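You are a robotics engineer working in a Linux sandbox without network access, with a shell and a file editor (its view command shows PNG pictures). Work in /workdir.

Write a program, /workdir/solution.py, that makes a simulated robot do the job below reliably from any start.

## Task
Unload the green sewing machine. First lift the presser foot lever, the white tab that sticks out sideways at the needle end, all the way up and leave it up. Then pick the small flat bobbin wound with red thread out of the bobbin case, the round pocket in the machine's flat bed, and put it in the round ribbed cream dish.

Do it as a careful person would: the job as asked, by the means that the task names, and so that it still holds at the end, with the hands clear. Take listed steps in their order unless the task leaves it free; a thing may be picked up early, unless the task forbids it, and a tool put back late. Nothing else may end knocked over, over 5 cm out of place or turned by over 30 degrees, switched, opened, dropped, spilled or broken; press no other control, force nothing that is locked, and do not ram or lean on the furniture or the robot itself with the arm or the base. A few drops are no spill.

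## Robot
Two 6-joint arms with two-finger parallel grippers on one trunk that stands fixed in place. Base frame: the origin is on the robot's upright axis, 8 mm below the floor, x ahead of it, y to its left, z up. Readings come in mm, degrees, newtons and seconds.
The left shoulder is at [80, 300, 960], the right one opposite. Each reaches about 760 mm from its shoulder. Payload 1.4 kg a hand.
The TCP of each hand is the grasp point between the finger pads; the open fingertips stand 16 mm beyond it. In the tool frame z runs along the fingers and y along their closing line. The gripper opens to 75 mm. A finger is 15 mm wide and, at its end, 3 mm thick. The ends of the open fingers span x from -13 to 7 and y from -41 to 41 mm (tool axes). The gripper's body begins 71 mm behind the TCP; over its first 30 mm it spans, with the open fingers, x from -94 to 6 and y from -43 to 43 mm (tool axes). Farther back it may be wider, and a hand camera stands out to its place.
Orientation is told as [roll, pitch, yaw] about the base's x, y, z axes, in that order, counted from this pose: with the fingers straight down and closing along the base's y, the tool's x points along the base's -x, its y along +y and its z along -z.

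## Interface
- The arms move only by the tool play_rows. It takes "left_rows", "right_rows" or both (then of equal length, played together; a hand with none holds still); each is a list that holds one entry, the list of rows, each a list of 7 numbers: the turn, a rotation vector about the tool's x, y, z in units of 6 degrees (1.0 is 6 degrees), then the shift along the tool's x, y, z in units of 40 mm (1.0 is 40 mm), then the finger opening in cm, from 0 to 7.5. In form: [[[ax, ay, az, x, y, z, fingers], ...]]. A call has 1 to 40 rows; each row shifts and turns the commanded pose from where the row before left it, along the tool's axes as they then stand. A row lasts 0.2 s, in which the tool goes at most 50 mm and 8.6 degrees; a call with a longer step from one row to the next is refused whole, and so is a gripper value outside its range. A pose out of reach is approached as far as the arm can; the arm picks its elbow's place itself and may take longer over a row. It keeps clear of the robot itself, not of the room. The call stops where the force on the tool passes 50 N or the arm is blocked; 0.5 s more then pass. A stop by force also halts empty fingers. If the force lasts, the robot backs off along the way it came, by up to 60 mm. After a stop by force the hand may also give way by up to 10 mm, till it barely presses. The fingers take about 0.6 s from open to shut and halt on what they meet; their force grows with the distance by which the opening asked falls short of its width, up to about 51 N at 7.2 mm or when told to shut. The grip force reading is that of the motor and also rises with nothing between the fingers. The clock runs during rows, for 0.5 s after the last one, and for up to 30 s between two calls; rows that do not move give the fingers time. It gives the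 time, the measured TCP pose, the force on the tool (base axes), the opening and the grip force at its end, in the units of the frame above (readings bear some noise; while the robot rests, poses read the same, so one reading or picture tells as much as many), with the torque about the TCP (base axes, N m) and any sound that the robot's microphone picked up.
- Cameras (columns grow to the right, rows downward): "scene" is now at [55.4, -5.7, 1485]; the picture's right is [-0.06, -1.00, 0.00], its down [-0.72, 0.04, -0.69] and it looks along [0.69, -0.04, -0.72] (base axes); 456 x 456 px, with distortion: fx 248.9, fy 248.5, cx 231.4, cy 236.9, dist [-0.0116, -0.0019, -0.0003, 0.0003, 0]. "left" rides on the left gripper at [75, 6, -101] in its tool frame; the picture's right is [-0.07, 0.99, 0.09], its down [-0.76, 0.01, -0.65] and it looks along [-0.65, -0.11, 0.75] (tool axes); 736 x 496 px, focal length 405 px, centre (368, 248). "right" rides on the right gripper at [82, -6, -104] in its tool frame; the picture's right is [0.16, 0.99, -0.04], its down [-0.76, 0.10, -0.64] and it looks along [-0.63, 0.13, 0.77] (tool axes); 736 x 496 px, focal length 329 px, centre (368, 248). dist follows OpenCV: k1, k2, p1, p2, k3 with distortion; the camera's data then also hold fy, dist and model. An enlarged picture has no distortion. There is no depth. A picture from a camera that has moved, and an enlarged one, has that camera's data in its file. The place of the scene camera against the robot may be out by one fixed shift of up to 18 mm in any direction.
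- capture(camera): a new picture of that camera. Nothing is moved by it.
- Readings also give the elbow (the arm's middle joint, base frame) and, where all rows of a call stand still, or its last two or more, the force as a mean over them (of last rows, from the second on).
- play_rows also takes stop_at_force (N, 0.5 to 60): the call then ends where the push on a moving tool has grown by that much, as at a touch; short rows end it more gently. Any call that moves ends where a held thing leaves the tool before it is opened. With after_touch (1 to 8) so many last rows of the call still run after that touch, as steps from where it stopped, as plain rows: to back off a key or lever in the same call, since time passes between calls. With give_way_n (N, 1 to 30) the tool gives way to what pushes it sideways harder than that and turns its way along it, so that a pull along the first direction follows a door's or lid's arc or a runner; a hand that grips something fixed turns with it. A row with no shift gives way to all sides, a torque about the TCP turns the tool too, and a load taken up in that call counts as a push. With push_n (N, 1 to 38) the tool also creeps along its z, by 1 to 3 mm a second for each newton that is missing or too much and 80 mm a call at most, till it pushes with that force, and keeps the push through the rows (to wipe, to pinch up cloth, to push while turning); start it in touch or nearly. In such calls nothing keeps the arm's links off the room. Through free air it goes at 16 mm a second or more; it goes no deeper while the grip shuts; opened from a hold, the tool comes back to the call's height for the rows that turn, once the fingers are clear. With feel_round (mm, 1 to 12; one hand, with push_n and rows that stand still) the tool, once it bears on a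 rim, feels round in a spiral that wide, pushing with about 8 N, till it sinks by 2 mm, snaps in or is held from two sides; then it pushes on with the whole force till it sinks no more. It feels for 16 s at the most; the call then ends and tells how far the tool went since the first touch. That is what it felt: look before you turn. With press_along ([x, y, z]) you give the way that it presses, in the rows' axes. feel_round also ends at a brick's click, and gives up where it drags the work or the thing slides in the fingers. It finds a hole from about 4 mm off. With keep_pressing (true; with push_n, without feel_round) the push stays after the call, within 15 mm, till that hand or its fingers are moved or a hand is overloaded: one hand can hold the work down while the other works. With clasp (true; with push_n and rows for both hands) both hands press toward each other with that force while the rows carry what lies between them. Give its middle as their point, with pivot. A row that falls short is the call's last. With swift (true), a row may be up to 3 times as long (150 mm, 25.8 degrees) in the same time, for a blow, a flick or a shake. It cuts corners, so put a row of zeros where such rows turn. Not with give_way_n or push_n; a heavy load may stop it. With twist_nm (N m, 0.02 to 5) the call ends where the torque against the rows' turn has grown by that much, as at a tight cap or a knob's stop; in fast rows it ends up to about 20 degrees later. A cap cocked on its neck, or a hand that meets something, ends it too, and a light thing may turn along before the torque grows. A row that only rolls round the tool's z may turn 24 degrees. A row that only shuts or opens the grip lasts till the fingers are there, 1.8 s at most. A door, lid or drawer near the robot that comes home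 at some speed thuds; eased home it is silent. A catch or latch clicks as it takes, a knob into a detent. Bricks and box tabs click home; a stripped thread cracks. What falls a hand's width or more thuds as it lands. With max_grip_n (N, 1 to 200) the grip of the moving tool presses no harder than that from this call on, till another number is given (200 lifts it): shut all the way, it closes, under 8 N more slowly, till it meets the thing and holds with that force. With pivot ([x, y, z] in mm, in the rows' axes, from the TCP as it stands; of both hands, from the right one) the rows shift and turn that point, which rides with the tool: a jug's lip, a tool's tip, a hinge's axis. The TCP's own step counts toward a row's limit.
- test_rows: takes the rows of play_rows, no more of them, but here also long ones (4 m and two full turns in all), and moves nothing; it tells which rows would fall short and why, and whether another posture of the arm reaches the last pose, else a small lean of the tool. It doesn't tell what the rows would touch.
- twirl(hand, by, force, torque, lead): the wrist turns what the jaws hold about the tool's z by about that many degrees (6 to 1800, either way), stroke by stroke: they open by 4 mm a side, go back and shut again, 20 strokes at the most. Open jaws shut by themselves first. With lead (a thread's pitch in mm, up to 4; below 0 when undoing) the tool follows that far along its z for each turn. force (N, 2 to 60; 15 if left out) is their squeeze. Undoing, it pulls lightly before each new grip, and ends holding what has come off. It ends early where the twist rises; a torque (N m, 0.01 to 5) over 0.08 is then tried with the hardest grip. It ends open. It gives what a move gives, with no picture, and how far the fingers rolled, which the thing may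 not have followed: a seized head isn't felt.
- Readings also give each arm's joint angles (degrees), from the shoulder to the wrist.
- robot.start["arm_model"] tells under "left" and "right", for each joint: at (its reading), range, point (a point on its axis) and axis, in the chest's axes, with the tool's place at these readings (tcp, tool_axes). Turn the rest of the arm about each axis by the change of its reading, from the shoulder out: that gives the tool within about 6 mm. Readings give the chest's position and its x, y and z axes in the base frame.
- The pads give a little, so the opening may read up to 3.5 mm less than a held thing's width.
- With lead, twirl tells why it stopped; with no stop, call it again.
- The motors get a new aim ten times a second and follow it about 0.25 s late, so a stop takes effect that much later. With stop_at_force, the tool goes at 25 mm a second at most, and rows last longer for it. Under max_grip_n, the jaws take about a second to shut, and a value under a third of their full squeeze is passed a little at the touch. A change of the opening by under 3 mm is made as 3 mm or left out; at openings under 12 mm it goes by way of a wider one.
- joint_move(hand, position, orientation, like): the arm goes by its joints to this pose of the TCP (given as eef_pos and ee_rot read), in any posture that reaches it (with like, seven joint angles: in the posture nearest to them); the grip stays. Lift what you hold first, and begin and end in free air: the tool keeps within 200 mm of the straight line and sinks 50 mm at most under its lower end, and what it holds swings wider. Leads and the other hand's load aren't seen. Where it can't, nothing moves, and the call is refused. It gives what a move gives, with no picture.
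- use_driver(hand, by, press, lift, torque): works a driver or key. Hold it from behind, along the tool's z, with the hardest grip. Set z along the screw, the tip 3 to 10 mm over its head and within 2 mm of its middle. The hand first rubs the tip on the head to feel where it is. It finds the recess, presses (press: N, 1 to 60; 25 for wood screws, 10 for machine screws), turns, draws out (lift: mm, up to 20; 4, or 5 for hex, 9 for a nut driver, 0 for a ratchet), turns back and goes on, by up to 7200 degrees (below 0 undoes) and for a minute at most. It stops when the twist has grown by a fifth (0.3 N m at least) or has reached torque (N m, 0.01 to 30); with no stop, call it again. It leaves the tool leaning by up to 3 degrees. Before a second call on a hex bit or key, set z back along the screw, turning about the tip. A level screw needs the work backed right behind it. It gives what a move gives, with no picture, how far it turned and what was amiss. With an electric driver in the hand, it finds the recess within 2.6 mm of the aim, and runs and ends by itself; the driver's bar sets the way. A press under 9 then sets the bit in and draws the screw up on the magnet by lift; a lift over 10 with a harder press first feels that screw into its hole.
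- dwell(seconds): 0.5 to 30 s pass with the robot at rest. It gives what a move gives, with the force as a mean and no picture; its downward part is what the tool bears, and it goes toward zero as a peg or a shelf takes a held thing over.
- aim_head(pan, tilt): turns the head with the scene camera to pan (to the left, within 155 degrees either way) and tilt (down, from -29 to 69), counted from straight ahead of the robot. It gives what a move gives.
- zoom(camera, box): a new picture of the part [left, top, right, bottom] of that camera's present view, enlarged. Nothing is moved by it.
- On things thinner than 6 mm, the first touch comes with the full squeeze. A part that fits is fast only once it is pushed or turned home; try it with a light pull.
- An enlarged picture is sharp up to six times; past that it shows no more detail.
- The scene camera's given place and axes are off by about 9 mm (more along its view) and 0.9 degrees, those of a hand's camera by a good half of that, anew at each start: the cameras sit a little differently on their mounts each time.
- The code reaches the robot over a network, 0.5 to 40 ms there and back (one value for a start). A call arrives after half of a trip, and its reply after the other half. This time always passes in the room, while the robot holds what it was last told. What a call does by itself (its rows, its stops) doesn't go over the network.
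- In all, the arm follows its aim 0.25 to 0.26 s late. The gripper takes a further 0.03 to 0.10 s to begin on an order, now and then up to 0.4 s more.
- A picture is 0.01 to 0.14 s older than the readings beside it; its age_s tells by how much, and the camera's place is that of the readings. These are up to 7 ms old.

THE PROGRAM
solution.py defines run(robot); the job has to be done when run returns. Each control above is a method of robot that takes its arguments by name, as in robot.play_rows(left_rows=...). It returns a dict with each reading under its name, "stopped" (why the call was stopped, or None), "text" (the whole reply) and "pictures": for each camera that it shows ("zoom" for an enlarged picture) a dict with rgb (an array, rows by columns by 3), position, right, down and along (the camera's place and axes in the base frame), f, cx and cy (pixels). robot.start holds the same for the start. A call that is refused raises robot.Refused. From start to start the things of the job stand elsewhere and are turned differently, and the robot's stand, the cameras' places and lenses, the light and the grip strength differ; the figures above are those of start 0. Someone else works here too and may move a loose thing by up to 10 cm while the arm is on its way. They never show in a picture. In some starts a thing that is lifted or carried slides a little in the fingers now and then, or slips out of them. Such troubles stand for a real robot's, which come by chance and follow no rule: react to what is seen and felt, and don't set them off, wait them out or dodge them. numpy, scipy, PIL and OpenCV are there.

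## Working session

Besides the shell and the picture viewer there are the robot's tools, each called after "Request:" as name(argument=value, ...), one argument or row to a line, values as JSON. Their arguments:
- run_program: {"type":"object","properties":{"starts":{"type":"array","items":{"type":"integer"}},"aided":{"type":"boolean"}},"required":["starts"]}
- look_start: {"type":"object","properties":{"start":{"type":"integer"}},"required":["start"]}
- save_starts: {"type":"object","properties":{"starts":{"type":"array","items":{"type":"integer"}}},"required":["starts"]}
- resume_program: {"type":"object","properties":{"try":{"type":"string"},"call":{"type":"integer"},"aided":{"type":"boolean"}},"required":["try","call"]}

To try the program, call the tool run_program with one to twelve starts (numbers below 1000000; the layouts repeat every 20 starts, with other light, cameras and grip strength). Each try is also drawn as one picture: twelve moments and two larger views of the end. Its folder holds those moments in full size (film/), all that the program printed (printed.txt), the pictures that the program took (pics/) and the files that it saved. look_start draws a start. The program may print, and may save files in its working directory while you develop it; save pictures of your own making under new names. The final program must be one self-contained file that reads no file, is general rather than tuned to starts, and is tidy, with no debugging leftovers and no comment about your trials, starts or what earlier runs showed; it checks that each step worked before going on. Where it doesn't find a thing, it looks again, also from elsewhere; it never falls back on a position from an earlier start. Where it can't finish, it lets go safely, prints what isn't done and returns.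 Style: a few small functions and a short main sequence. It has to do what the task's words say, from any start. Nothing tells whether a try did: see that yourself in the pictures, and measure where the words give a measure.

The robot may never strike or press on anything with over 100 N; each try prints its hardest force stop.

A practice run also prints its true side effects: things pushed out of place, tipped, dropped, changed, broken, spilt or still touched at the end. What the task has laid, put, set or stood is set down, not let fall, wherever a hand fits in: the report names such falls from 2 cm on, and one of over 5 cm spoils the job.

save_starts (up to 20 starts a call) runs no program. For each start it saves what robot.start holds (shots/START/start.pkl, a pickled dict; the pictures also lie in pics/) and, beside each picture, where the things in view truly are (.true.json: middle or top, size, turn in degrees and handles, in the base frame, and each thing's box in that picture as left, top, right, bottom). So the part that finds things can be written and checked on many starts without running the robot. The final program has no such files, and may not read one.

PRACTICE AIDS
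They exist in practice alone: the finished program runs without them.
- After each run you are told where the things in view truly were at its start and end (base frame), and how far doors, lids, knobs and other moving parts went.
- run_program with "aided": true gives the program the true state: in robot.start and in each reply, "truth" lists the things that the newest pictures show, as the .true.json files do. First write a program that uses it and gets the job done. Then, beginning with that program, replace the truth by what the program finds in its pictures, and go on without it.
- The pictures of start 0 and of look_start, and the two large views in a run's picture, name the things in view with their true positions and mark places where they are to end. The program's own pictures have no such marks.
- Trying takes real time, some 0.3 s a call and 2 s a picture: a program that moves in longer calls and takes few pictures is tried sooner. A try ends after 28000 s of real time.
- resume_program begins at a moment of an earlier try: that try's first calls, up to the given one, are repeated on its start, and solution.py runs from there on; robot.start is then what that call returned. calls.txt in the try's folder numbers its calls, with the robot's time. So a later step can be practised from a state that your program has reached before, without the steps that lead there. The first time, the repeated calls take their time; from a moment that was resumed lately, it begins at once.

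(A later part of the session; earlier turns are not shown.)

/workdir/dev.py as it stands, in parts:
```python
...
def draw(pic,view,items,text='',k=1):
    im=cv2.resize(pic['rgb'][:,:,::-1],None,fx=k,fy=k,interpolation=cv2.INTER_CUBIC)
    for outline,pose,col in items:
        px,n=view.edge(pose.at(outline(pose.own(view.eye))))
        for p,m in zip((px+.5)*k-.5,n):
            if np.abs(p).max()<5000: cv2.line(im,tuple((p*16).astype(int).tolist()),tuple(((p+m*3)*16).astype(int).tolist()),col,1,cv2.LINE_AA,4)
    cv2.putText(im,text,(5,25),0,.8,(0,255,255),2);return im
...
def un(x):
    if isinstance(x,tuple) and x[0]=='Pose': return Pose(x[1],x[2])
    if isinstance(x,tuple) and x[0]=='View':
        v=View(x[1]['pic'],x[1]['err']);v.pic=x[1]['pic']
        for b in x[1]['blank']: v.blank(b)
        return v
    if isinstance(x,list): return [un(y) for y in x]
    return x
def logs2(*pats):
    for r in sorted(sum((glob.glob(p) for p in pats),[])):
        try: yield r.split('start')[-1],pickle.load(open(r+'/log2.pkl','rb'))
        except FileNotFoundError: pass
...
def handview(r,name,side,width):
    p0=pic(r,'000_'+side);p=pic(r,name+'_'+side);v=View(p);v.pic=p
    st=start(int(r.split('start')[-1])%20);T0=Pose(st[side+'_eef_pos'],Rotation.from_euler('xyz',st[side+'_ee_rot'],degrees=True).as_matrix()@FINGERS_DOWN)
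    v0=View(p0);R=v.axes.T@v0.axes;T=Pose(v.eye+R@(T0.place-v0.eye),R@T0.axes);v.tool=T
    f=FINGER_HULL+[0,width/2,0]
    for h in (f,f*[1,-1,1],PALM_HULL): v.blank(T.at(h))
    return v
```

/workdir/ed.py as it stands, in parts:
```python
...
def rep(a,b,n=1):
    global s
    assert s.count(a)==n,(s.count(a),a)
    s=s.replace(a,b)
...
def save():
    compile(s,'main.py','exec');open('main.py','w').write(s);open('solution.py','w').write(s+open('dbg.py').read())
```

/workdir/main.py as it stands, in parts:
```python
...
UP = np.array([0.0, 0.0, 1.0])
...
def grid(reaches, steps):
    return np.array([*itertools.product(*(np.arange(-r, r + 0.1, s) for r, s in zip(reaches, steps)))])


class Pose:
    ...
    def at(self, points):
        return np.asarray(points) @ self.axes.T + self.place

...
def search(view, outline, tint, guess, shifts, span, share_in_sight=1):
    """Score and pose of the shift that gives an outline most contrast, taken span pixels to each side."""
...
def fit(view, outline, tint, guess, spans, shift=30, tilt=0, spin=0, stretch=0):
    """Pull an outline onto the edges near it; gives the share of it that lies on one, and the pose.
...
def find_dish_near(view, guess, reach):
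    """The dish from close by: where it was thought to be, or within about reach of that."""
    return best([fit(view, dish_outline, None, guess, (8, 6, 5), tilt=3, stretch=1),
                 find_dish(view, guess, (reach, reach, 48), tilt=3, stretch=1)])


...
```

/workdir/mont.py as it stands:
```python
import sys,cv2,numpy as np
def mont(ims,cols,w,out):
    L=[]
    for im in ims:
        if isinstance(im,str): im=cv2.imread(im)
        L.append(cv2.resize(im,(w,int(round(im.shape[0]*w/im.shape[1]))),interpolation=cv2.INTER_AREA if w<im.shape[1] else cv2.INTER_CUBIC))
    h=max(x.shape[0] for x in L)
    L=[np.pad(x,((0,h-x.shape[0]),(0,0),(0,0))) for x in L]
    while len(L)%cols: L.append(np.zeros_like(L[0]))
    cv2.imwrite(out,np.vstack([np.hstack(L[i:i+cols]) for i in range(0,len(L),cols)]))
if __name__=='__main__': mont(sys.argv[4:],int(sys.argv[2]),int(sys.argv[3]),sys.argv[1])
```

```bash
cd /workdir && sed -n 660,1000p main.py; cat t47.py; cat t48.py; cat ed.py; cat drop.py
```

```text
    def handiest_arm(self, spot, grip):
        """The arm that suits a grip best, and its pose for it; the other one goes home."""
        score, tool, arm = best((*plan_grip(arm.side, self.machine, spot, grip, self.dish), arm) for arm in self.arms)
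        require(score > -15000, "neither hand has room or reach for it")
        self.send_home(but=arm)
        return arm, tool

    def send_home(self, but=None):
        for arm in self.arms:
            if arm is not but and not np.allclose(arm.goal, arm.home, atol=0.1):
                arm.follow(plan_route(arm.side, self.machine, arm.goal, arm.home) if self.machine else [arm.home])

    def clear_view(self, machine):
        """Give an arm that hides the machine a home farther back, if there is room; tells whether one moved."""
        eye = machine.own(np.array(self.robot.start["pictures"]["scene"]["position"]))
        for arm in self.arms:
            back = DRAWN_BACK[arm.side]
            hides = np.isfinite(first_hit(eye, machine.own(arm.tool.at(HAND_BALLS[:, :3])))).any()
            gap = min(gaps(arm.side, joints, machine)[-3:].min() for joints in np.linspace(arm.home, back, 10))
            if hides and gap > 15 and arm.home is not back:
                arm.follow([np.r_[arm.home[0], back[1:]], back])
                arm.home = back
                return True
        return False


# ---------------------------------------------------------------- looking round

def look_for_machine(room):
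    overview = room.overview()
    rough = find_machine(overview)[1]
    view = room.zoom(overview.box(rough.at(110 * UP), 290))
    return fit(view, machine_outline, GREEN, rough, (10, 6, 4, 3), tilt=1, spin=5)


def locate_dish(room):
    """Note the dish's place if the head camera sees it on the table in front of the machine."""
    machine, overview = room.machine, room.overview()
    dish = Pose(machine.at([-250, 100, 0]), machine.axes)
    for radius, reaches in ((420, (150, 500, 0)), (90, (25, 25, 0))):
        view, guess = room.zoom(overview.box(dish.place, radius)), Pose(dish.place, machine.axes)
        view.blank(machine.at(grid((*BED_HALF, 0), (*2 * BED_HALF, 1)) + BED_TOP * UP))
        score, dish = find_dish(view, guess, reaches, sizes=(0.95, 1.05), shift=(30, 30, 1), stretch=7)
    if score > 0.6:
        room.dish = Pose(machine.own(dish.place), machine.axes.T @ dish.axes)


def survey(room):
    """Find the machine and the dish with the head camera, turning the head if they do not show."""
    room.send_home()
    pan, tilt = room.robot.start["head pan, tilt"]
    for next_pan in (30, -30, 0):
        score, machine = look_for_machine(room)
        if score > 0.3 and room.clear_view(machine):
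            score, machine = look_for_machine(room)
        if score > (0.6 if room.dish else 0.45):
            room.machine = Pose(machine.place, turn(bearing(machine.axes[:, 0]) * UP))
            locate_dish(room)
        if room.dish:
            return
        room.robot.aim_head(pan=pan + next_pan, tilt=tilt)
    raise Trouble(f"the {'dish' if room.machine else 'sewing machine'} was not found")


def head_look(room, spot):
    """A picture of a spot from the head, with the poses of the machine and the dish in it."""
    return room.zoom(room.overview().box(room.machine.at(spot), 280)), room.machine, room.dish_by(room.machine)


def machine_in(room, view, spot):
    """The machine in a hand's picture of a spot; beside the bed, too little shows to tell more than its axes."""
    machine = otherwise(find_machine_near(view, room.machine, spot), 0.6, room.machine)
    return machine if spot[2] >= BED_TOP else machine.pinned(spot, room.machine.at(spot))


def hand_look(room, spot):
    """A picture of a spot from a hand above it, with the poses of the machine and the dish (or None) in it."""
    arm, tool = room.handiest_arm(spot, PEEK)
    arm.opening = 60
    arm.travel(room.machine, tool.backed(40, 0))
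    view = arm.look()
    machine = machine_in(room, view, spot)
    return view, machine, otherwise(find_dish_near(view, room.dish_by(machine), 50), 0.52, None)


def seek_bobbin(room):
    """Where to reach for the bobbin, sought from one viewpoint after another; None if it is in the dish.

    As long as it is untouched it lies in the pocket, and all other red things are noted, to be left alone.
    If it shows nowhere, the place left to be looked at is the one that the dish hides.
    """
    places = [room.bobbin, resting(room.dish.place), POCKET]
    if room.other_reds is None:
        spots = [spot for place in places[1:] for spot in red_spots(*head_look(room, place)[:2])]
        room.other_reds = [spot for spot in spots if np.linalg.norm(spot - POCKET) > 130]
        return POCKET
    for look, place in itertools.product((head_look, hand_look), places):
        view, machine, dish = look(room, place)
        if dish and bobbin_in_dish(view, dish):
            return None
        spots = [spot for spot in red_spots(view, machine) if np.linalg.norm(spot - place) < 250
                 and all(np.linalg.norm(spot - other) > 50 for other in room.other_reds)]
        if spots:
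            return min(spots, key=lambda spot: np.linalg.norm(spot - room.bobbin))
    behind_dish = unit((room.dish.place - room.machine.own(np.zeros(3))) * [1, 1, 0])
    return resting(room.dish.place + 60 * behind_dish)


# ---------------------------------------------------------------- the job

def spread_under_tab(arm):
    """Open the fingers little by little, one on the bed and one under the tab; tells whether the lever clicked."""
    clicked = False
    for opening in range(22, 60, 4):
        arm.fingers(opening)
        clicked = clicked or "click" in str(arm.reply.get("heard"))
        if opening - arm.width > (1.5 if clicked else 7):
            break
    return clicked


def lift_lever(room):
    under_tab = TAB - 27 * UP
    arm, wedge = room.handiest_arm(under_tab, WEDGE)
    arm.opening = 46
    arm.travel(room.machine, wedge.backed(85, 22))
    arm.calibrate()
    machine = trusted(find_machine_near(arm.look(), room.machine, TAB), 0.55, "needle end")
    room.calibrate(machine, TAB)
    wedge = plan_grip(arm.side, machine, under_tab, WEDGE, room.dish)[1]
    try:
        arm.opening = 0
        arm.reach(wedge.backed(40, 0))
        before = machine.at(TAB)
        machine = trusted(find_machine_near(arm.look(), machine, TAB), 0.55, "needle end")
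        require(np.linalg.norm(machine.at(TAB) - before) < 15, "two looks at the lever disagree")
        wedge = wedge.moved(machine.at(TAB) - before)
        arm.reach(wedge)
        clicked = spread_under_tab(arm)
    finally:
        arm.fingers(14)
        arm.line(wedge.backed(70, 5))
    view = arm.look()
    rise = lever_rise(view, trusted(find_machine_near(view, machine, TAB), 0.55, "needle end"))
    require(rise > (2 if clicked else TAB_TRAVEL - 2.5), "the lever is not all the way up")


def look_for_bobbin(arm, machine, place):
    return find_bobbin(arm.look(place, 35), machine, machine.own(place))


def hover_over_bobbin(arm, machine, pinch):
    """Correct the pose for the pinch from above it, high enough for the camera, until two looks agree."""
    camera_below = pinch.at(PINCH.point)[2] - pinch.at(CAMERA)[2]
    for look, gain in enumerate((1, 0.9, 0.8, 0.7, 0.5)):
        arm.reach(above(arm.side, pinch, max(22 if look else 42, 35 + camera_below)))
        score, bobbin = look_for_bobbin(arm, machine, pinch.at(PINCH.point))
        miss = (bobbin.place - pinch.at(PINCH.point)) * (score > 0.55)
        pinch, machine = pinch.moved(gain * miss), machine.moved(gain * miss)
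        if look and np.linalg.norm(miss) < 4:
            break
    return machine, pinch


def straddle_bobbin(arm, machine, pinch):
    """Set the open fingertips down beside the bobbin, and again if the camera shows them amiss."""
    for _ in range(3):
        arm.reach(pinch.backed(0, 12))
        arm.line(pinch, step=4)
        score, bobbin = look_for_bobbin(arm, machine, pinch.at(PINCH.point))
        miss = bobbin.place - arm.tool.at(PINCH.point)
        miss[2] = min(0, miss[2] + THREAD_HALF)
        if score < 0.65 or np.linalg.norm(miss * [1, 1, 2.5] @ pinch.axes * [1, 0.6, 1]) < 6:
            break
        pinch = pinch.moved(0.8 * miss)


def locate_bobbin(room, arm, spot, grip):
    """The machine's pose that puts the bobbin's spot where the hand sees the bobbin."""
    view = arm.look()
    machine = machine_in(room, view, spot)
    place = red_near(view, machine.at(spot))
    machine = machine.pinned(spot, place)
    score, bobbin = look_for_bobbin(arm, machine, place)
    if score < 0.55 or np.linalg.norm(bobbin.place - place) > 12:
        arm.reach(plan_grip(arm.side, machine, spot, grip, room.dish)[1].backed(40, 30))
        score, bobbin = look_for_bobbin(arm, machine, red_near(arm.look(), place))
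    require(score > 0.4 and abs(bobbin.place[2] - place[2]) < 30, "the bobbin was not found")
    return machine.pinned(spot, bobbin.place)


def pick_bobbin(room, spot):
    """Find the bobbin near a spot, pinch it and lift it; gives the arm that holds it."""
    grip = PINCH._replace(shunned=tuple(room.failed_grips))
    arm, pinch = room.handiest_arm(spot, grip)
    room.failed_grips.append(pinch.axes)
    arm.opening = 40
    arm.travel(room.machine, pinch.backed(35, 45).moved(-20 * room.machine.axes[:, 0]))
    arm.calibrate()
    machine = locate_bobbin(room, arm, spot, grip)
    room.calibrate(machine, spot)
    room.bobbin = room.taken_from = spot
    pinch = plan_grip(arm.side, machine, spot, grip, room.dish)[1]
    try:
        straddle_bobbin(arm, *hover_over_bobbin(arm, machine, pinch))
        arm.fingers(0)
    finally:
        arm.rise(35)
    require(arm.holds_bobbin(), "the bobbin is not in the fingers")
    room.failed_grips.clear()
    return arm


def carry_to_dish(room, arm):
    """Bring the bobbin over the dish, following it if it is moved; gives the dish and the pose to let go in."""
    dish = room.dish_by(room.machine)
    for look in range(4):
        release = plan_grip(arm.side, room.machine, room.machine.own(dish.place) + SET_DOWN_HEIGHT * UP, PINCH)[1]
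        if look == 0:
            arm.travel(room.machine, release.backed(60, 45))
        else:
            arm.reach(release.backed(25, 38))
        require(arm.holds_bobbin(), "the bobbin is not in the fingers")
        before, dish = dish, trusted(find_dish_near(arm.look(), dish, 125), 0.5, "dish")
        if look > 0 and np.linalg.norm(dish.place - before.place) < 12:
            return dish, release.moved(dish.place - before.place)
    raise Trouble("the looks at the dish disagree")


def set_down(arm, release):
    try:
        arm.line(release.backed(0, 55))
        arm.reach(release.backed(0, 15))
        arm.line(release, step=5)
        arm.fingers(30)
    finally:
        arm.rise(70)


def move_bobbin(room):
    arm = room.carrier()
    if not arm:
        spot = seek_bobbin(room)
        if spot is None:
            return
        arm = pick_bobbin(room, spot)
    try:
        dish, release = carry_to_dish(room, arm)
        set_down(arm, release)
    finally:
        room.bobbin = resting(room.machine.own(arm.tool.place))
    arm.travel(room.machine, plan_grip(arm.side, room.machine, room.machine.own(dish.place) + 10 * UP, PEEK)[1])
    view = arm.look()
    dish = trusted(find_dish_near(view, dish, 25), 0.5, "dish")
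    require(bobbin_in_dish(view, dish), "the bobbin is not seen in the dish")


def persist(room, step, tries):
    """Try a step until it works, each time after a new look round; tells whether it did."""
    for _ in range(tries):
        try:
            survey(room)
            step(room)
            return True
        except (Trouble, room.robot.Refused) as trouble:
            print("Trouble:", trouble)
    return False


def withdraw(room):
    """Put the bobbin back where it was taken if it is still held, and take the hands away."""
    try:
        arm = room.carrier()
        if arm:
            release = plan_grip(arm.side, room.machine, room.taken_from + 8 * UP, PINCH, room.dish)[1]
            arm.travel(room.machine, release.backed(0, 60))
            set_down(arm, release)
        room.send_home()
    except (Trouble, room.robot.Refused) as trouble:
        print("The hands are not clear:", trouble)


def run(robot):
    room = Room(robot)
    if not persist(room, lift_lever, 4):
        print("Not done: the lever is not up, and the bobbin is still in the machine.")
    elif not persist(room, move_bobbin, 8):
        print("Not done: the lever is up, but the bobbin is not in the dish.")
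    withdraw(room)
exec(open('dev.py').read())
# flange score on full and empty dishes from close by
def fl(view,dish):
    _, start = search(view, flange_outline, None, Pose(dish.at(18 * UP), np.eye(3)), grid((32, 32, 0), (1, 1, 1)), 1.5)
    return fit(view, flange_outline, None, start, (3, 2), 5)
P=[];N=[];C=[]
for s,L in logs2('runs/01[34589]_*','runs/02[0234]_*'):
    for i,e in enumerate(L):
        if e['name']=='red_in_dish':
            v,d=un(e['a'])
            if np.linalg.norm(d.place-v.eye)<400:
                pos=e['o'] or (i+1<len(L) and L[i+1]['name']=='flange_in_dish' and L[i+1]['o'])
                (P if pos else N).append((round(float(fl(v,d)[0]),2),s,bool(e['o'])))
        if e['name']=='find_dish_near' and e['a'][2]==125:
            v=un(e['a'])[0];C.append((round(float(fl(v,un(e['o'])[1])[0]),2),s))
print('pos',sorted(P)[:12],len(P),[p for p in P if not p[2]]);print('neg',sorted(N)[-14:],len(N));print('carry',sorted(C)[-10:],len(C))
for n in ('079','095','097'):
    v=handview('runs/025_start207',n,'right',30);sc,d=find_dish_near(v,Pose([555,-188,778],np.eye(3)),50);print(sc,fl(v,d)[0],bobbin_in_dish(v,d))
exec(open('dev.py').read())
def fl(view,dish):
    _, start = search(view, flange_outline, None, Pose(dish.at(18 * UP), np.eye(3)), grid((32, 32, 0), (1, 1, 1)), 1.5)
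    return fit(view, flange_outline, None, start, (3, 2), 5)
N={}
for r in sorted(glob.glob('runs/01[34589]_*')+glob.glob('runs/02[0234]_*')):
  for s,L in logs2(r):
    for i,e in enumerate(L):
        if e['name']=='red_in_dish' and not e['o']:
            v,d=un(e['a'])
            if np.linalg.norm(d.place-v.eye)<400:
                sc,p=fl(v,d);N.setdefault(r[5:],[]).append((sc,v,p))
ims=[]
for k,x in N.items():
    print(k,np.round([y[0]*100 for y in x]));sc,v,p=best(x);ims.append(draw(v.pic,v,[(flange_outline,p,(255,0,255))],f'{k} {sc:.2f}'))
mont(ims,4,440,'v/a.png')
s=open('main.py').read()
def rep(a,b,n=1):
    global s
    assert s.count(a)==n,(s.count(a),a)
    s=s.replace(a,b)
def between(a,b,new):
    global s
    i=s.index(a);j=s.index(b,i) if b else len(s)
    s=s[:i]+new+s[j:]
def save():
    compile(s,'main.py','exec');open('main.py','w').write(s);open('solution.py','w').write(s+open('dbg.py').read())

_tv=Arm.travel;_done=[]
def _travel(s,machine,tool):
    import sys
    if sys._getframe(1).f_code.co_name=='carry_to_dish' and not _done:
        _done.append(1);f=(abs(tool.place[0])*7.31)%1*.75;_p('TESTDROP',_r(f,2))
        w=[s.goal]+plan_route(s.side,machine,s.goal,joints_for(s.side,tool).clip(JOINT_LOW,JOINT_HIGH))
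        if f>.1: s.follow([w[1],w[1]+(w[2]-w[1])*(f-.1)],rest=0)
        s.opening=40;s.follow(w[1+(f>.1):3]);s.fingers(0);raise Trouble('test drop')
    return _tv(s,machine,tool)
Arm.travel=_travel
```

```bash
cd /workdir && cat > t49.py <<'E'
exec(open('dev.py').read())
def fl(view,dish,R):
    sh=grid((32,32,0),(1,1,1));sh=sh[np.linalg.norm(sh,axis=1)<R]
    _, start = search(view, flange_outline, None, Pose(dish.at(18 * UP), np.eye(3)), sh, 1.5)
    return fit(view, flange_outline, None, start, (3, 2), 5)
P=[];N=[]
for s,L in logs2('runs/01[34589]_*','runs/02[0234]_*'):
    for i,e in enumerate(L):
        if e['name']=='red_in_dish':
            v,d=un(e['a'])
            if np.linalg.norm(d.place-v.eye)<400:
                pos=e['o'] or (i+1<len(L) and L[i+1]['name']=='flange_in_dish' and L[i+1]['o'])
                (P if pos else N).append(([round(float(fl(v,d,R)[0]),2) for R in (24,27,30,33)],s,bool(e['o'])))
for k in range(4):
    print('R',(24,27,30,33)[k])
    print(' pos',sorted((p[0][k],p[1],p[2]) for p in P)[:8],[ (p[0][k],p[1]) for p in P if not p[2]]);print(' neg',sorted((p[0][k],p[1]) for p in N)[-12:],len(N))
for n in ('079','095','097'):
    v=handview('runs/025_start207',n,'right',30);sc,d=find_dish_near(v,Pose([555,-188,778],np.eye(3)),50);print(sc,[fl(v,d,R)[0] for R in (24,27,30,33)])
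E
python t49.py
```

```text
R 24
 pos [(0.5, '60', True), (0.58, '127', True), (0.58, '77', True), (0.61, '107', True), (0.65, '142', True), (0.81, '100', True), (0.82, '130', True), (0.83, '125', True)] []
 neg [(0.82, '52'), (0.82, '52'), (0.82, '52'), (0.83, '52'), (0.83, '52'), (0.83, '52'), (0.85, '52'), (0.85, '52'), (0.86, '52'), (0.88, '52'), (0.88, '52'), (1.0, '136')] 49
R 27
 pos [(0.5, '60', True), (0.58, '127', True), (0.58, '77', True), (0.61, '107', True), (0.65, '142', True), (0.81, '100', True), (0.82, '130', True), (0.83, '125', True)] []
 neg [(0.82, '52'), (0.82, '52'), (0.82, '52'), (0.83, '52'), (0.83, '52'), (0.83, '52'), (0.85, '52'), (0.85, '52'), (0.86, '52'), (0.88, '52'), (0.88, '52'), (1.0, '136')] 49
R 30
 pos [(0.5, '60', True), (0.58, '127', True), (0.58, '77', True), (0.61, '107', True), (0.65, '142', True), (0.81, '100', True), (0.82, '130', True), (0.83, '125', True)] []
 neg [(0.82, '52'), (0.82, '52'), (0.82, '52'), (0.83, '52'), (0.83, '52'), (0.83, '52'), (0.85, '52'), (0.85, '52'), (0.86, '52'), (0.88, '52'), (0.88, '52'), (1.0, '136')] 49
R 33
 pos [(0.5, '60', True), (0.58, '127', True), (0.58, '77', True), (0.61, '107', True), (0.65, '142', True), (0.81, '100', True), (0.82, '130', True), (0.83, '125', True)] []
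 neg [(0.82, '52'), (0.82, '52'), (0.82, '52'), (0.83, '52'), (0.83, '52'), (0.83, '52'), (0.85, '52'), (0.85, '52'), (0.86, '52'), (0.88, '52'), (0.88, '52'), (1.0, '136')] 49
0.6771653543307087 [np.float64(0.9027777777777778), np.float64(0.9027777777777778), np.float64(0.9027777777777778), np.float64(0.9027777777777778)]
0.5546875 [np.float64(0.9583333333333334), np.float64(0.9583333333333334), np.float64(0.9583333333333334), np.float64(0.9583333333333334)]
0.5801526717557252 [np.float64(0.4166666666666667), np.float64(0.6527777777777778), np.float64(0.7083333333333334), np.float64(0.7083333333333334)]
```

```bash
cd /workdir && sed -i "s/for p in N)\[-12:\]/for p in N if p[1] not in ('52','136'))[-8:]/" t49.py && python t49.py | grep -v pos
```

```text
R 24
 neg [(0.47, '48'), (0.49, '107'), (0.5, '132'), (0.51, '107'), (0.51, '55'), (0.53, '107'), (0.74, '132'), (0.81, '153')] 49
R 27
 neg [(0.51, '107'), (0.53, '107'), (0.54, '55'), (0.56, '112'), (0.58, '132'), (0.58, '132'), (0.58, '132'), (0.81, '153')] 49
R 30
 neg [(0.54, '107'), (0.54, '112'), (0.56, '107'), (0.57, '107'), (0.57, '107'), (0.58, '132'), (0.62, '132'), (0.81, '153')] 49
R 33
 neg [(0.57, '107'), (0.58, '121'), (0.58, '132'), (0.6, '112'), (0.6, '132'), (0.62, '132'), (0.62, '132'), (0.81, '153')] 49
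0.6771653543307087 [np.float64(0.9027777777777778), np.float64(0.9027777777777778), np.float64(0.9027777777777778), np.float64(0.9027777777777778)]
0.5546875 [np.float64(0.9583333333333334), np.float64(0.9583333333333334), np.float64(0.9583333333333334), np.float64(0.9583333333333334)]
0.5801526717557252 [np.float64(0.4166666666666667), np.float64(0.6527777777777778), np.float64(0.7083333333333334), np.float64(0.7083333333333334)]
```

```bash
cd /workdir && cat > t50.py <<'E'
exec(open('dev.py').read())
def fl(view,dish,R):
    sh=grid((32,32,0),(1,1,1));sh=sh[np.linalg.norm(sh,axis=1)<R]
    _, start = search(view, flange_outline, None, Pose(dish.at(18 * UP), np.eye(3)), sh, 1.5)
    return fit(view, flange_outline, None, start, (3, 2), 5)
ims=[];seen=set()
for s,L in logs2('runs/01[34589]_*','runs/02[0234]_*'):
    for i,e in enumerate(L):
        if e['name']=='red_in_dish' and not e['o'] and s in('153','132','136','52'):
            v,d=un(e['a'])
            if np.linalg.norm(d.place-v.eye)<400:
                for R in (24,30):
                    sc,p=fl(v,d,R)
                    if sc>.6 and (s,R) not in seen:
                        seen.add((s,R));ims.append(draw(v.pic,v,[(flange_outline,p,(255,0,255)),(dish_outline,d,(0,0,255))],f'{s} R{R} {sc:.2f}'))
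mont(ims,3,560,'v/a.png')
E
python t50.py
```

```text
(no output)
```

View /workdir/v/a.png

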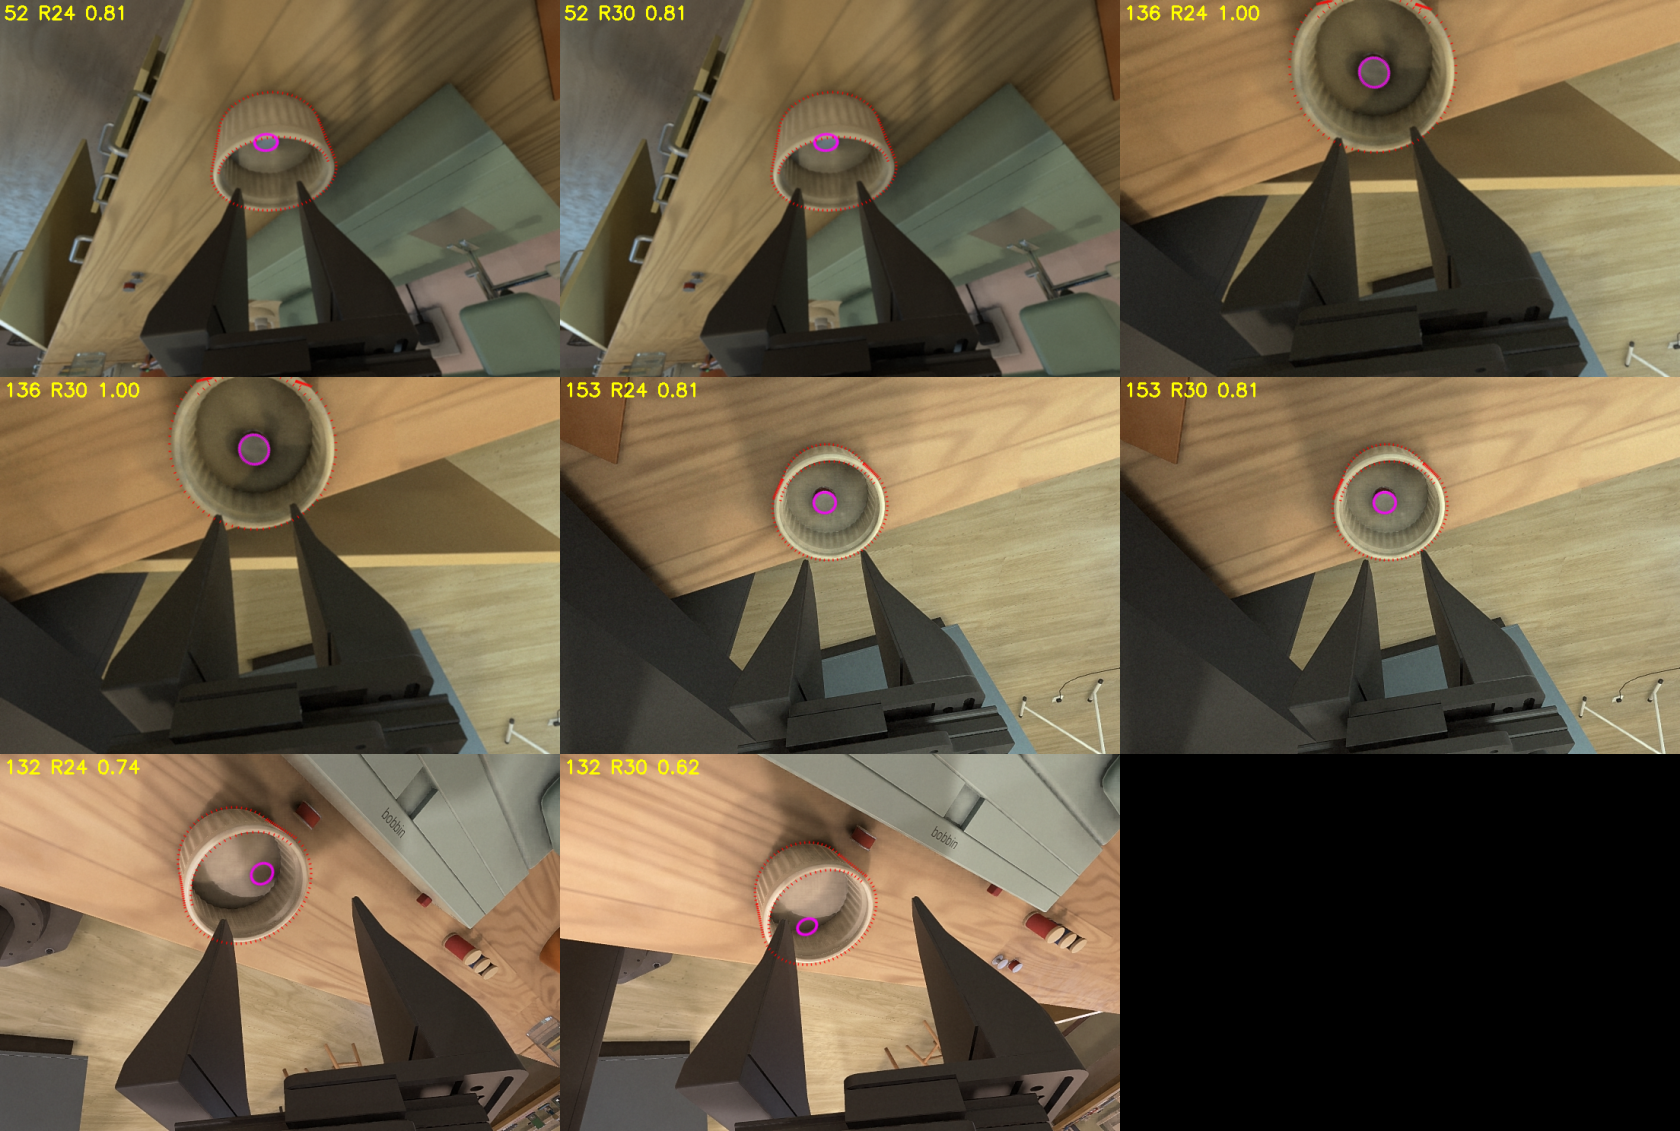

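```bash
cd /workdir && python - <<'E'
exec(open('ed.py').read())
rep('''    _, start = search(view, flange_outline, None, Pose(dish.at(18 * UP), np.eye(3)), grid((32, 32, 0), (1, 1, 1)), 1.5)
    return np.linalg.norm(dish.place - view.eye) < 400 and fit(view, flange_outline, None, start, (3, 2), 5)[0] > 0.65
''','''    shifts = np.array([shift for shift in grid((30, 30, 0), (1, 1, 1)) if np.linalg.norm(shift) < 30])
    _, start = search(view, flange_outline, None, Pose(dish.at(18 * UP), np.eye(3)), shifts, 1.5)
    return np.linalg.norm(dish.place - view.eye) < 400 and fit(view, flange_outline, None, start, (3, 2), 5)[0] > 0.78
''')
save()
E
cat main.py dbg.py drop.py > solution.py; cat dbg.py; cat s2.sh
```

```text
# ======== development wrapper
import pickle as _pk
_LOG=[];_J=[];_TR={}
def _r(x,n=1): return np.round(np.asarray(x,float),n).tolist()
def _p(*a): print(*[str(x).replace(', ',',') for x in a])
class _Proxy:
    def __init__(s,r): s._r=r;s.start=r.start;s.Refused=r.Refused;s.n=0;s._note(r.start)
    def _note(s,r):
        for x in r.get('truth') or []: _TR[x['name']]=x
    def __getattr__(s,name):
        def f(**k):
            r=getattr(s._r,name)(**k);s.n+=1;s._note(r)
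            if name=='play_rows':
                sd='left' if 'left_rows' in k else 'right'
                import sys
                fr=sys._getframe(1);A=fr.f_locals.get('self');names=[]
                while fr and len(names)<5: names.append(fr.f_code.co_name);fr=fr.f_back
                names=[n for n in names if n not in('send','follow')]
                _J.append(dict(n=s.n,side=sd,who=names[:2],goal=A.goal.copy(),cmd=A.command.copy(),head=A.heading.copy(),q=r[sd+'_joint angles'],pos=r[sd+'_eef_pos'],rot=r[sd+'_ee_rot']))
                _p(f'  #{s.n}',r['time_s'],sd[0],'/'.join(names[:2]),r[sd+'_eef_pos'],'e',_r(r[sd+'_eef_pos']-tool_pose(sd,A.goal).place),'w',r[sd+'_gripper_width'],r['stopped'] or '',*[k+':'+str(v) for k,v in r.items() if not k.startswith(('left_','right_','chest','head','time','text','truth','pictures','stopped','hardest','stops so')) and 'joints allow' not in k])
            return r
        return f
_vi=View.__init__
def _init(s,picture,camera_error=0):
    _vi(s,picture,camera_error);s.rec=dict(pic=picture,err=camera_error,blank=[])
View.__init__=_init
_vb=View.blank
def _blank(s,p): _vb(s,p);s.rec['blank'].append(p)
View.blank=_blank
def _pl(x):
    if isinstance(x,Pose): return ('Pose',x.place,x.axes)
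    if isinstance(x,View): return ('View',x.rec)
    if isinstance(x,(tuple,list)): return [_pl(y) for y in x]
    return x
def _wrap(name):
    f=globals()[name]
    def g(*a,**k):
        o=f(*a,**k);_LOG.append(dict(name=name,a=_pl(a),k=k,o=_pl(o),truth=dict(_TR)))
        if isinstance(o,tuple):
            if name!='find_dish' or ('sizes' in k and a[2][0]<30): _p({'find_dish':'scene_dish','find_dish_near':'find_dish'}.get(name,name),_r(o[0],2),_r(o[1].at(a[2]) if name=='find_machine_near' else a[1].own(o[1].place) if name=='find_fingers' else o[1].place),'up',_r(unit(o[1].axes[:,2])[:2]*57),'yaw',_r(bearing(o[1].axes[:,0])),_r(np.linalg.norm(o[1].axes,axis=0)[1:]*[90,45]) if name=='find_dish' else '')
        else: _p(name,_r(o))
        return o
    globals()[name]=g
for _n in ('find_machine','find_machine_near','find_fingers','find_bobbin','find_dish_near','find_dish','lever_rise','red_spots','bobbin_in_dish'):
    if _n in globals(): _wrap(_n)
_fit=fit
def fit(*a,**k):
    o=_fit(*a,**k)
    if k==dict(tilt=1,spin=5): _p('scene fit',_r(o[0],2),_r(o[1].place));_LOG.append(dict(name='find_machine_zoom',a=_pl(a[:1]),k=k,o=_pl(o)))
    return o
_run=run
def run(robot):
    try: _run(_Proxy(robot))
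    finally:
        _pk.dump(_LOG,open('log2.pkl','wb'));_pk.dump(_J,open('j.pkl','wb'))
    print('\n'*3000)
sh sm.sh "$@" | sed 's/scene_dish[^]]*][^]]*][^]]*]//g; s/bobbin_in_dish/rid/g; s/Trouble: /T:/g; s/the bobbin/tb/g; s/  heard:/ /g; s/lever_rise/L/g' | cut -c1-${W:-700}
```

Request:
run_program(
  starts=[130,142,127,206,207,132],
)

```text
start 130: the program ran to its end; ended at 419 s after 257 calls; force stops 0; side effects: kept wound bobbin1 on the floor; picture: runs/026_start130/film.png
truly, at the start (base frame, mm): presser foot lever middle [530.0, 464.0, 887.0], slid to 13.2 (shut 0.0, open 13.0); ramekin middle [514.0, 204.0, 810.0], turned -20.0 degrees; stiff leather strap middle [340.0, 349.0, 788.0], turned 9.0 degrees; needle bar middle [566.0, 442.0, 901.0], slid to -0.0 (shut 0.0, open 19.0); potted money plant middle [363.0, 573.0, 912.0], turned 47.0 degrees; sewing machine middle [670.0, 440.0, 923.0], turned -4.0 degrees; stitch length dial middle [806.0, 386.0, 912.0], turned to 0.0 degrees (shut 0.0, open 120.0)
truly, at the end (base frame, mm): presser foot lever middle [531.0, 465.0, 900.0], slid to 0.0 (shut 0.0, open 13.0); wound bobbin middle [702.0, 66.0, 13.0], turned -23.0 degrees; ramekin middle [604.0, 208.0, 810.0], turned -20.0 degrees; stiff leather strap middle [340.0, 349.0, 788.0], turned 9.0 degrees; potted money plant middle [363.0, 573.0, 912.0], turned 47.0 degrees; needle bar middle [566.0, 442.0, 901.0], slid to -0.0 (shut 0.0, open 19.0); book middle [22.0, 649.0, 769.0], turned -5.0 degrees; book middle [21.0, 649.0, 735.0], turned -4.0 degrees; sewing run key middle [638.0, 409.0, 1007.0], slid to -0.0 (shut 0.0, open 3.0); book middle [22.0, 649.0, 707.0], turned -5.0 degrees; book middle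 [20.0, 649.0, 681.0], turned -4.0 degrees
truly, parts that move: presser foot lever slides from 0 (shut) to 13 (open) mm: 13.2 at the start, -0 to 13.2 on the way, 0 at the end; needle bar slides from 0 (shut) to 19 (open) mm: -0 at the start, -0 to -0 on the way, -0 at the end; stitch length dial turns from 0 (shut) to 120 (open) degrees: 0 at the start, 0 to 0 on the way, 0 at the end; sewing run key slides from 0 (shut) to 3 (open) mm: -0 at the start, -0 to -0 on the way, -0 at the end; sewing machine switch slides from 0 (shut) to 22 (open) mm: -0 at the start, -0 to -0 on the way, -0 at the end; bobbin winder switch slides from 0 (shut) to 22 (open) mm: 0 at the start, 0 to 0 on the way, 0 at the end; hand wheel turns from 0 (shut) to 360 (open) degrees: -0 at the start, -0 to -0 on the way, -0 at the end

start 142: the program ran to its end; ended at 414 s after 252 calls; force stops 0; side effects: kept wound bobbin1 on the floor; picture: runs/026_start142/film.png
truly, at the start (base frame, mm): presser foot lever middle [456.0, 456.0, 873.0], slid to 13.2 (shut 0.0, open 13.0); wound bobbin middle [580.0, 334.0, 833.0], turned 177.0 degrees; ramekin middle [516.0, 189.0, 797.0], turned 12.0 degrees; stiff leather strap middle [289.0, 371.0, 775.0], turned -50.0 degrees; sewing machine middle [596.0, 433.0, 909.0], turned -3.0 degrees; potted money plant middle [266.0, 612.0, 898.0], turned -3.0 degrees; sewing machine switch middle [732.0, 283.0, 791.0], slid to -0.0 (shut 0.0, open 22.0); hand wheel middle [799.0, 441.0, 978.0], turned to -0.0 degrees (shut 0.0, open 360.0)
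truly, at the end (base frame, mm): presser foot lever middle [457.0, 457.0, 886.0], slid to 0.0 (shut 0.0, open 13.0); ramekin middle [516.0, 189.0, 797.0], turned 12.0 degrees; stiff leather strap middle [289.0, 371.0, 775.0], turned -50.0 degrees; potted money plant middle [266.0, 612.0, 898.0], turned -3.0 degrees; sewing run key middle [564.0, 402.0, 993.0], slid to -0.0 (shut 0.0, open 3.0); sewing machine middle [596.0, 434.0, 909.0], turned -4.0 degrees; book middle [-54.0, 636.0, 754.0], turned -5.0 degrees; book middle [-55.0, 636.0, 720.0], turned -3.0 degrees
truly, parts that move: presser foot lever slides from 0 (shut) to 13 (open) mm: 13.2 at the start, 0 to 13.2 on the way, 0 at the end; sewing machine switch slides from 0 (shut) to 22 (open) mm: -0 at the start, -0 to -0 on the way, -0 at the end; hand wheel turns from 0 (shut) to 360 (open) degrees: -0 at the start, -0 to -0 on the way, -0 at the end; needle bar slides from 0 (shut) to 19 (open) mm: -0 at the start, -0 to -0 on the way, -0 at the end; stitch length dial turns from 0 (shut) to 120 (open) degrees: 0 at the start, 0 to 0 on the way, 0 at the end; bobbin winder switch slides from 0 (shut) to 22 (open) mm: 0 at the start, 0 to 0 on the way, 0 at the end; sewing run key slides from 0 (shut) to 3 (open) mm: -0 at the start, -0 to -0 on the way, -0 at the end

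start 127: the program ran to its end; ended at 227 s after 173 calls; force stops 1, the hardest at 50 N; side effects: ramekin was pushed out of place; picture: runs/026_start127/film.png
truly, at the start (base frame, mm): presser foot lever middle [729.0, 25.0, 884.0], slid to 13.2 (shut 0.0, open 13.0); ramekin middle [558.0, -185.0, 805.0], turned 160.0 degrees; book middle [455.0, 492.0, 772.0], turned -45.0 degrees; book middle [454.0, 492.0, 735.0], turned -43.0 degrees; stiff leather strap middle [486.0, 97.0, 785.0], turned -38.0 degrees; book middle [455.0, 492.0, 708.0], turned -45.0 degrees; book middle [333.0, 567.0, 1051.0], turned -44.0 degrees; book middle [453.0, 493.0, 679.0], turned -43.0 degrees; potted money plant middle [648.0, 224.0, 909.0], turned -55.0 degrees; sewing machine switch middle [828.0, -285.0, 801.0], slid to -0.0 (shut 0.0, open 22.0); book middle [458.0, 489.0, 1258.0], turned -43.0 degrees
truly, at the end (base frame, mm): presser foot lever middle [731.0, 27.0, 897.0], slid to 0.0 (shut 0.0, open 13.0); ramekin middle [572.0, -143.0, 805.0], turned 120.0 degrees; book middle [455.0, 492.0, 772.0], turned -45.0 degrees; book middle [454.0, 492.0, 735.0], turned -43.0 degrees; stiff leather strap middle [486.0, 97.0, 785.0], turned -38.0 degrees; book middle [455.0, 492.0, 708.0], turned -45.0 degrees; book middle [333.0, 567.0, 1051.0], turned -44.0 degrees; book middle [453.0, 493.0, 679.0], turned -43.0 degrees; potted money plant middle [648.0, 224.0, 909.0], turned -55.0 degrees; sewing machine switch middle [828.0, -284.0, 801.0], slid to -0.0 (shut 0.0, open 22.0); book middle [458.0, 489.0, 1258.0], turned -43.0 degrees
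truly, parts that move: presser foot lever slides from 0 (shut) to 13 (open) mm: 13.2 at the start, -0 to 13.2 on the way, 0 at the end; sewing machine switch slides from 0 (shut) to 22 (open) mm: -0 at the start, -0 to -0 on the way, -0 at the end; sewing run key slides from 0 (shut) to 3 (open) mm: -0 at the start, -0 to -0 on the way, -0 at the end; stitch length dial turns from 0 (shut) to 120 (open) degrees: 0 at the start, 0 to 0 on the way, 0 at the end; needle bar slides from 0 (shut) to 19 (open) mm: -0 at the start, -0 to -0 on the way, -0 at the end; bobbin winder switch slides from 0 (shut) to 22 (open) mm: 0 at the start, 0 to 0 on the way, 0 at the end; hand wheel turns from 0 (shut) to 360 (open) degrees: -0 at the start, -0 to -0 on the way, -0 at the end; left craft sideboard door turns from 0 (shut) to 100 (open) degrees: 0 at the start, 0 to 0 on the way, 0 at the end

start 206: the program ran to its end; ended at 145 s after 110 calls; force stops 0; side effects: none; picture: runs/026_start206/film.png
truly, at the start (base frame, mm): presser foot lever middle [561.0, 475.0, 889.0], slid to 13.2 (shut 0.0, open 13.0); wound bobbin middle [681.0, 348.0, 849.0], turned 175.0 degrees; ramekin middle [464.0, 224.0, 812.0], turned -153.0 degrees; stiff leather strap middle [391.0, 370.0, 791.0], turned 2.0 degrees; needle bar middle [596.0, 452.0, 903.0], slid to -0.0 (shut 0.0, open 19.0); potted money plant middle [413.0, 629.0, 914.0], turned 10.0 degrees; sewing run key middle [667.0, 416.0, 1009.0], slid to -0.0 (shut 0.0, open 3.0); sewing machine middle [700.0, 447.0, 925.0], turned -5.0 degrees; stitch length dial middle [835.0, 390.0, 914.0], turned to 0.0 degrees (shut 0.0, open 120.0)
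truly, at the end (base frame, mm): presser foot lever middle [561.0, 475.0, 902.0], slid to 0.0 (shut 0.0, open 13.0); wound bobbin middle [460.0, 223.0, 803.0], turned 148.0 degrees; ramekin middle [465.0, 223.0, 812.0], turned -153.0 degrees; stiff leather strap middle [391.0, 370.0, 791.0], turned 2.0 degrees; potted money plant middle [413.0, 629.0, 914.0], turned 10.0 degrees; book middle [58.0, 673.0, 777.0], turned -7.0 degrees; book middle [57.0, 673.0, 740.0], turned -5.0 degrees; book middle [58.0, 673.0, 712.0], turned -7.0 degrees; book middle [56.0, 673.0, 684.0], turned -5.0 degrees; sewing run key middle [667.0, 416.0, 1009.0], slid to -0.0 (shut 0.0, open 3.0)
truly, parts that move: presser foot lever slides from 0 (shut) to 13 (open) mm: 13.2 at the start, -0 to 13.2 on the way, 0 at the end; needle bar slides from 0 (shut) to 19 (open) mm: -0 at the start, -0 to -0 on the way, -0 at the end; sewing run key slides from 0 (shut) to 3 (open) mm: -0 at the start, -0 to -0 on the way, -0 at the end; stitch length dial turns from 0 (shut) to 120 (open) degrees: 0 at the start, 0 to 0 on the way, 0 at the end; sewing machine switch slides from 0 (shut) to 22 (open) mm: -0 at the start, -0 to -0 on the way, -0 at the end; hand wheel turns from 0 (shut) to 360 (open) degrees: -0 at the start, -0 to -0 on the way, -0 at the end; bobbin winder switch slides from 0 (shut) to 22 (open) mm: 0 at the start, 0 to 0 on the way, 0 at the end; left craft sideboard door turns from 0 (shut) to 100 (open) degrees: 15.3 at the start, 15.3 to 15.3 on the way, 15.3 at the end

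start 207: the program ran to its end; ended at 196 s after 147 calls; force stops 0; side effects: none; picture: runs/026_start207/film.png
truly, at the start (base frame, mm): presser foot lever middle [729.0, 25.0, 884.0], slid to 13.2 (shut 0.0, open 13.0); ramekin middle [558.0, -185.0, 805.0], turned 160.0 degrees; book middle [455.0, 492.0, 772.0], turned -45.0 degrees; book middle [454.0, 492.0, 735.0], turned -43.0 degrees; stiff leather strap middle [486.0, 97.0, 785.0], turned -38.0 degrees; book middle [455.0, 492.0, 708.0], turned -45.0 degrees; book middle [333.0, 567.0, 1051.0], turned -44.0 degrees; book middle [453.0, 493.0, 679.0], turned -43.0 degrees; potted money plant middle [648.0, 224.0, 909.0], turned -55.0 degrees; sewing machine switch middle [828.0, -285.0, 801.0], slid to -0.0 (shut 0.0, open 22.0); book middle [458.0, 489.0, 1258.0], turned -43.0 degrees
truly, at the end (base frame, mm): presser foot lever middle [729.0, 25.0, 897.0], slid to 0.0 (shut 0.0, open 13.0); wound bobbin middle [539.0, -189.0, 801.0], turned -168.0 degrees; ramekin middle [558.0, -185.0, 805.0], turned 160.0 degrees; book middle [455.0, 492.0, 772.0], turned -45.0 degrees; book middle [454.0, 492.0, 735.0], turned -43.0 degrees; stiff leather strap middle [486.0, 97.0, 785.0], turned -38.0 degrees; book middle [455.0, 492.0, 708.0], turned -45.0 degrees; book middle [333.0, 567.0, 1051.0], turned -44.0 degrees; book middle [453.0, 493.0, 679.0], turned -43.0 degrees; potted money plant middle [648.0, 224.0, 909.0], turned -55.0 degrees; sewing machine switch middle [828.0, -285.0, 801.0], slid to -0.0 (shut 0.0, open 22.0); book middle [458.0, 489.0, 1258.0], turned -43.0 degrees
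truly, parts that move: presser foot lever slides from 0 (shut) to 13 (open) mm: 13.2 at the start, -0 to 13.2 on the way, 0 at the end; sewing machine switch slides from 0 (shut) to 22 (open) mm: -0 at the start, -0 to -0 on the way, -0 at the end; sewing run key slides from 0 (shut) to 3 (open) mm: -0 at the start, -0 to -0 on the way, -0 at the end; stitch length dial turns from 0 (shut) to 120 (open) degrees: 0 at the start, 0 to 0 on the way, 0 at the end; hand wheel turns from 0 (shut) to 360 (open) degrees: -0 at the start, -0 to -0 on the way, -0 at the end; needle bar slides from 0 (shut) to 19 (open) mm: -0 at the start, -0 to -0 on the way, -0 at the end; bobbin winder switch slides from 0 (shut) to 22 (open) mm: 0 at the start, 0 to 0 on the way, 0 at the end; left craft sideboard door turns from 0 (shut) to 100 (open) degrees: 0 at the start, 0 to 0 on the way, 0 at the end

start 132: the program ran to its end; ended at 178 s after 118 calls; force stops 0; side effects: none; picture: runs/026_start132/film.png
truly, at the start (base frame, mm): presser foot lever middle [762.0, 432.0, 882.0], slid to 13.2 (shut 0.0, open 13.0); ramekin middle [628.0, 227.0, 806.0], turned 113.0 degrees; stiff leather strap middle [599.0, 456.0, 783.0], turned -57.0 degrees
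truly, at the end (base frame, mm): presser foot lever middle [763.0, 433.0, 895.0], slid to 0.0 (shut 0.0, open 13.0); wound bobbin middle [605.0, 289.0, 796.0], turned -166.0 degrees; ramekin middle [605.0, 291.0, 806.0], turned 113.0 degrees; stiff leather strap middle [599.0, 456.0, 783.0], turned -57.0 degrees
truly, parts that move: presser foot lever slides from 0 (shut) to 13 (open) mm: 13.2 at the start, 0 to 13.2 on the way, 0 at the end; sewing run key slides from 0 (shut) to 3 (open) mm: -0 at the start, -0 to -0 on the way, -0 at the end; stitch length dial turns from 0 (shut) to 120 (open) degrees: 0 at the start, 0 to 0 on the way, 0 at the end; sewing machine switch slides from 0 (shut) to 22 (open) mm: -0 at the start, -0 to -0 on the way, -0 at the end; hand wheel turns from 0 (shut) to 360 (open) degrees: -0 at the start, -0 to -0 on the way, -0 at the end; needle bar slides from 0 (shut) to 19 (open) mm: -0 at the start, -0 to -0 on the way, -0 at the end; left craft sideboard door turns from 0 (shut) to 100 (open) degrees: 0 at the start, 0 to 0 on the way, 0 at the end
```

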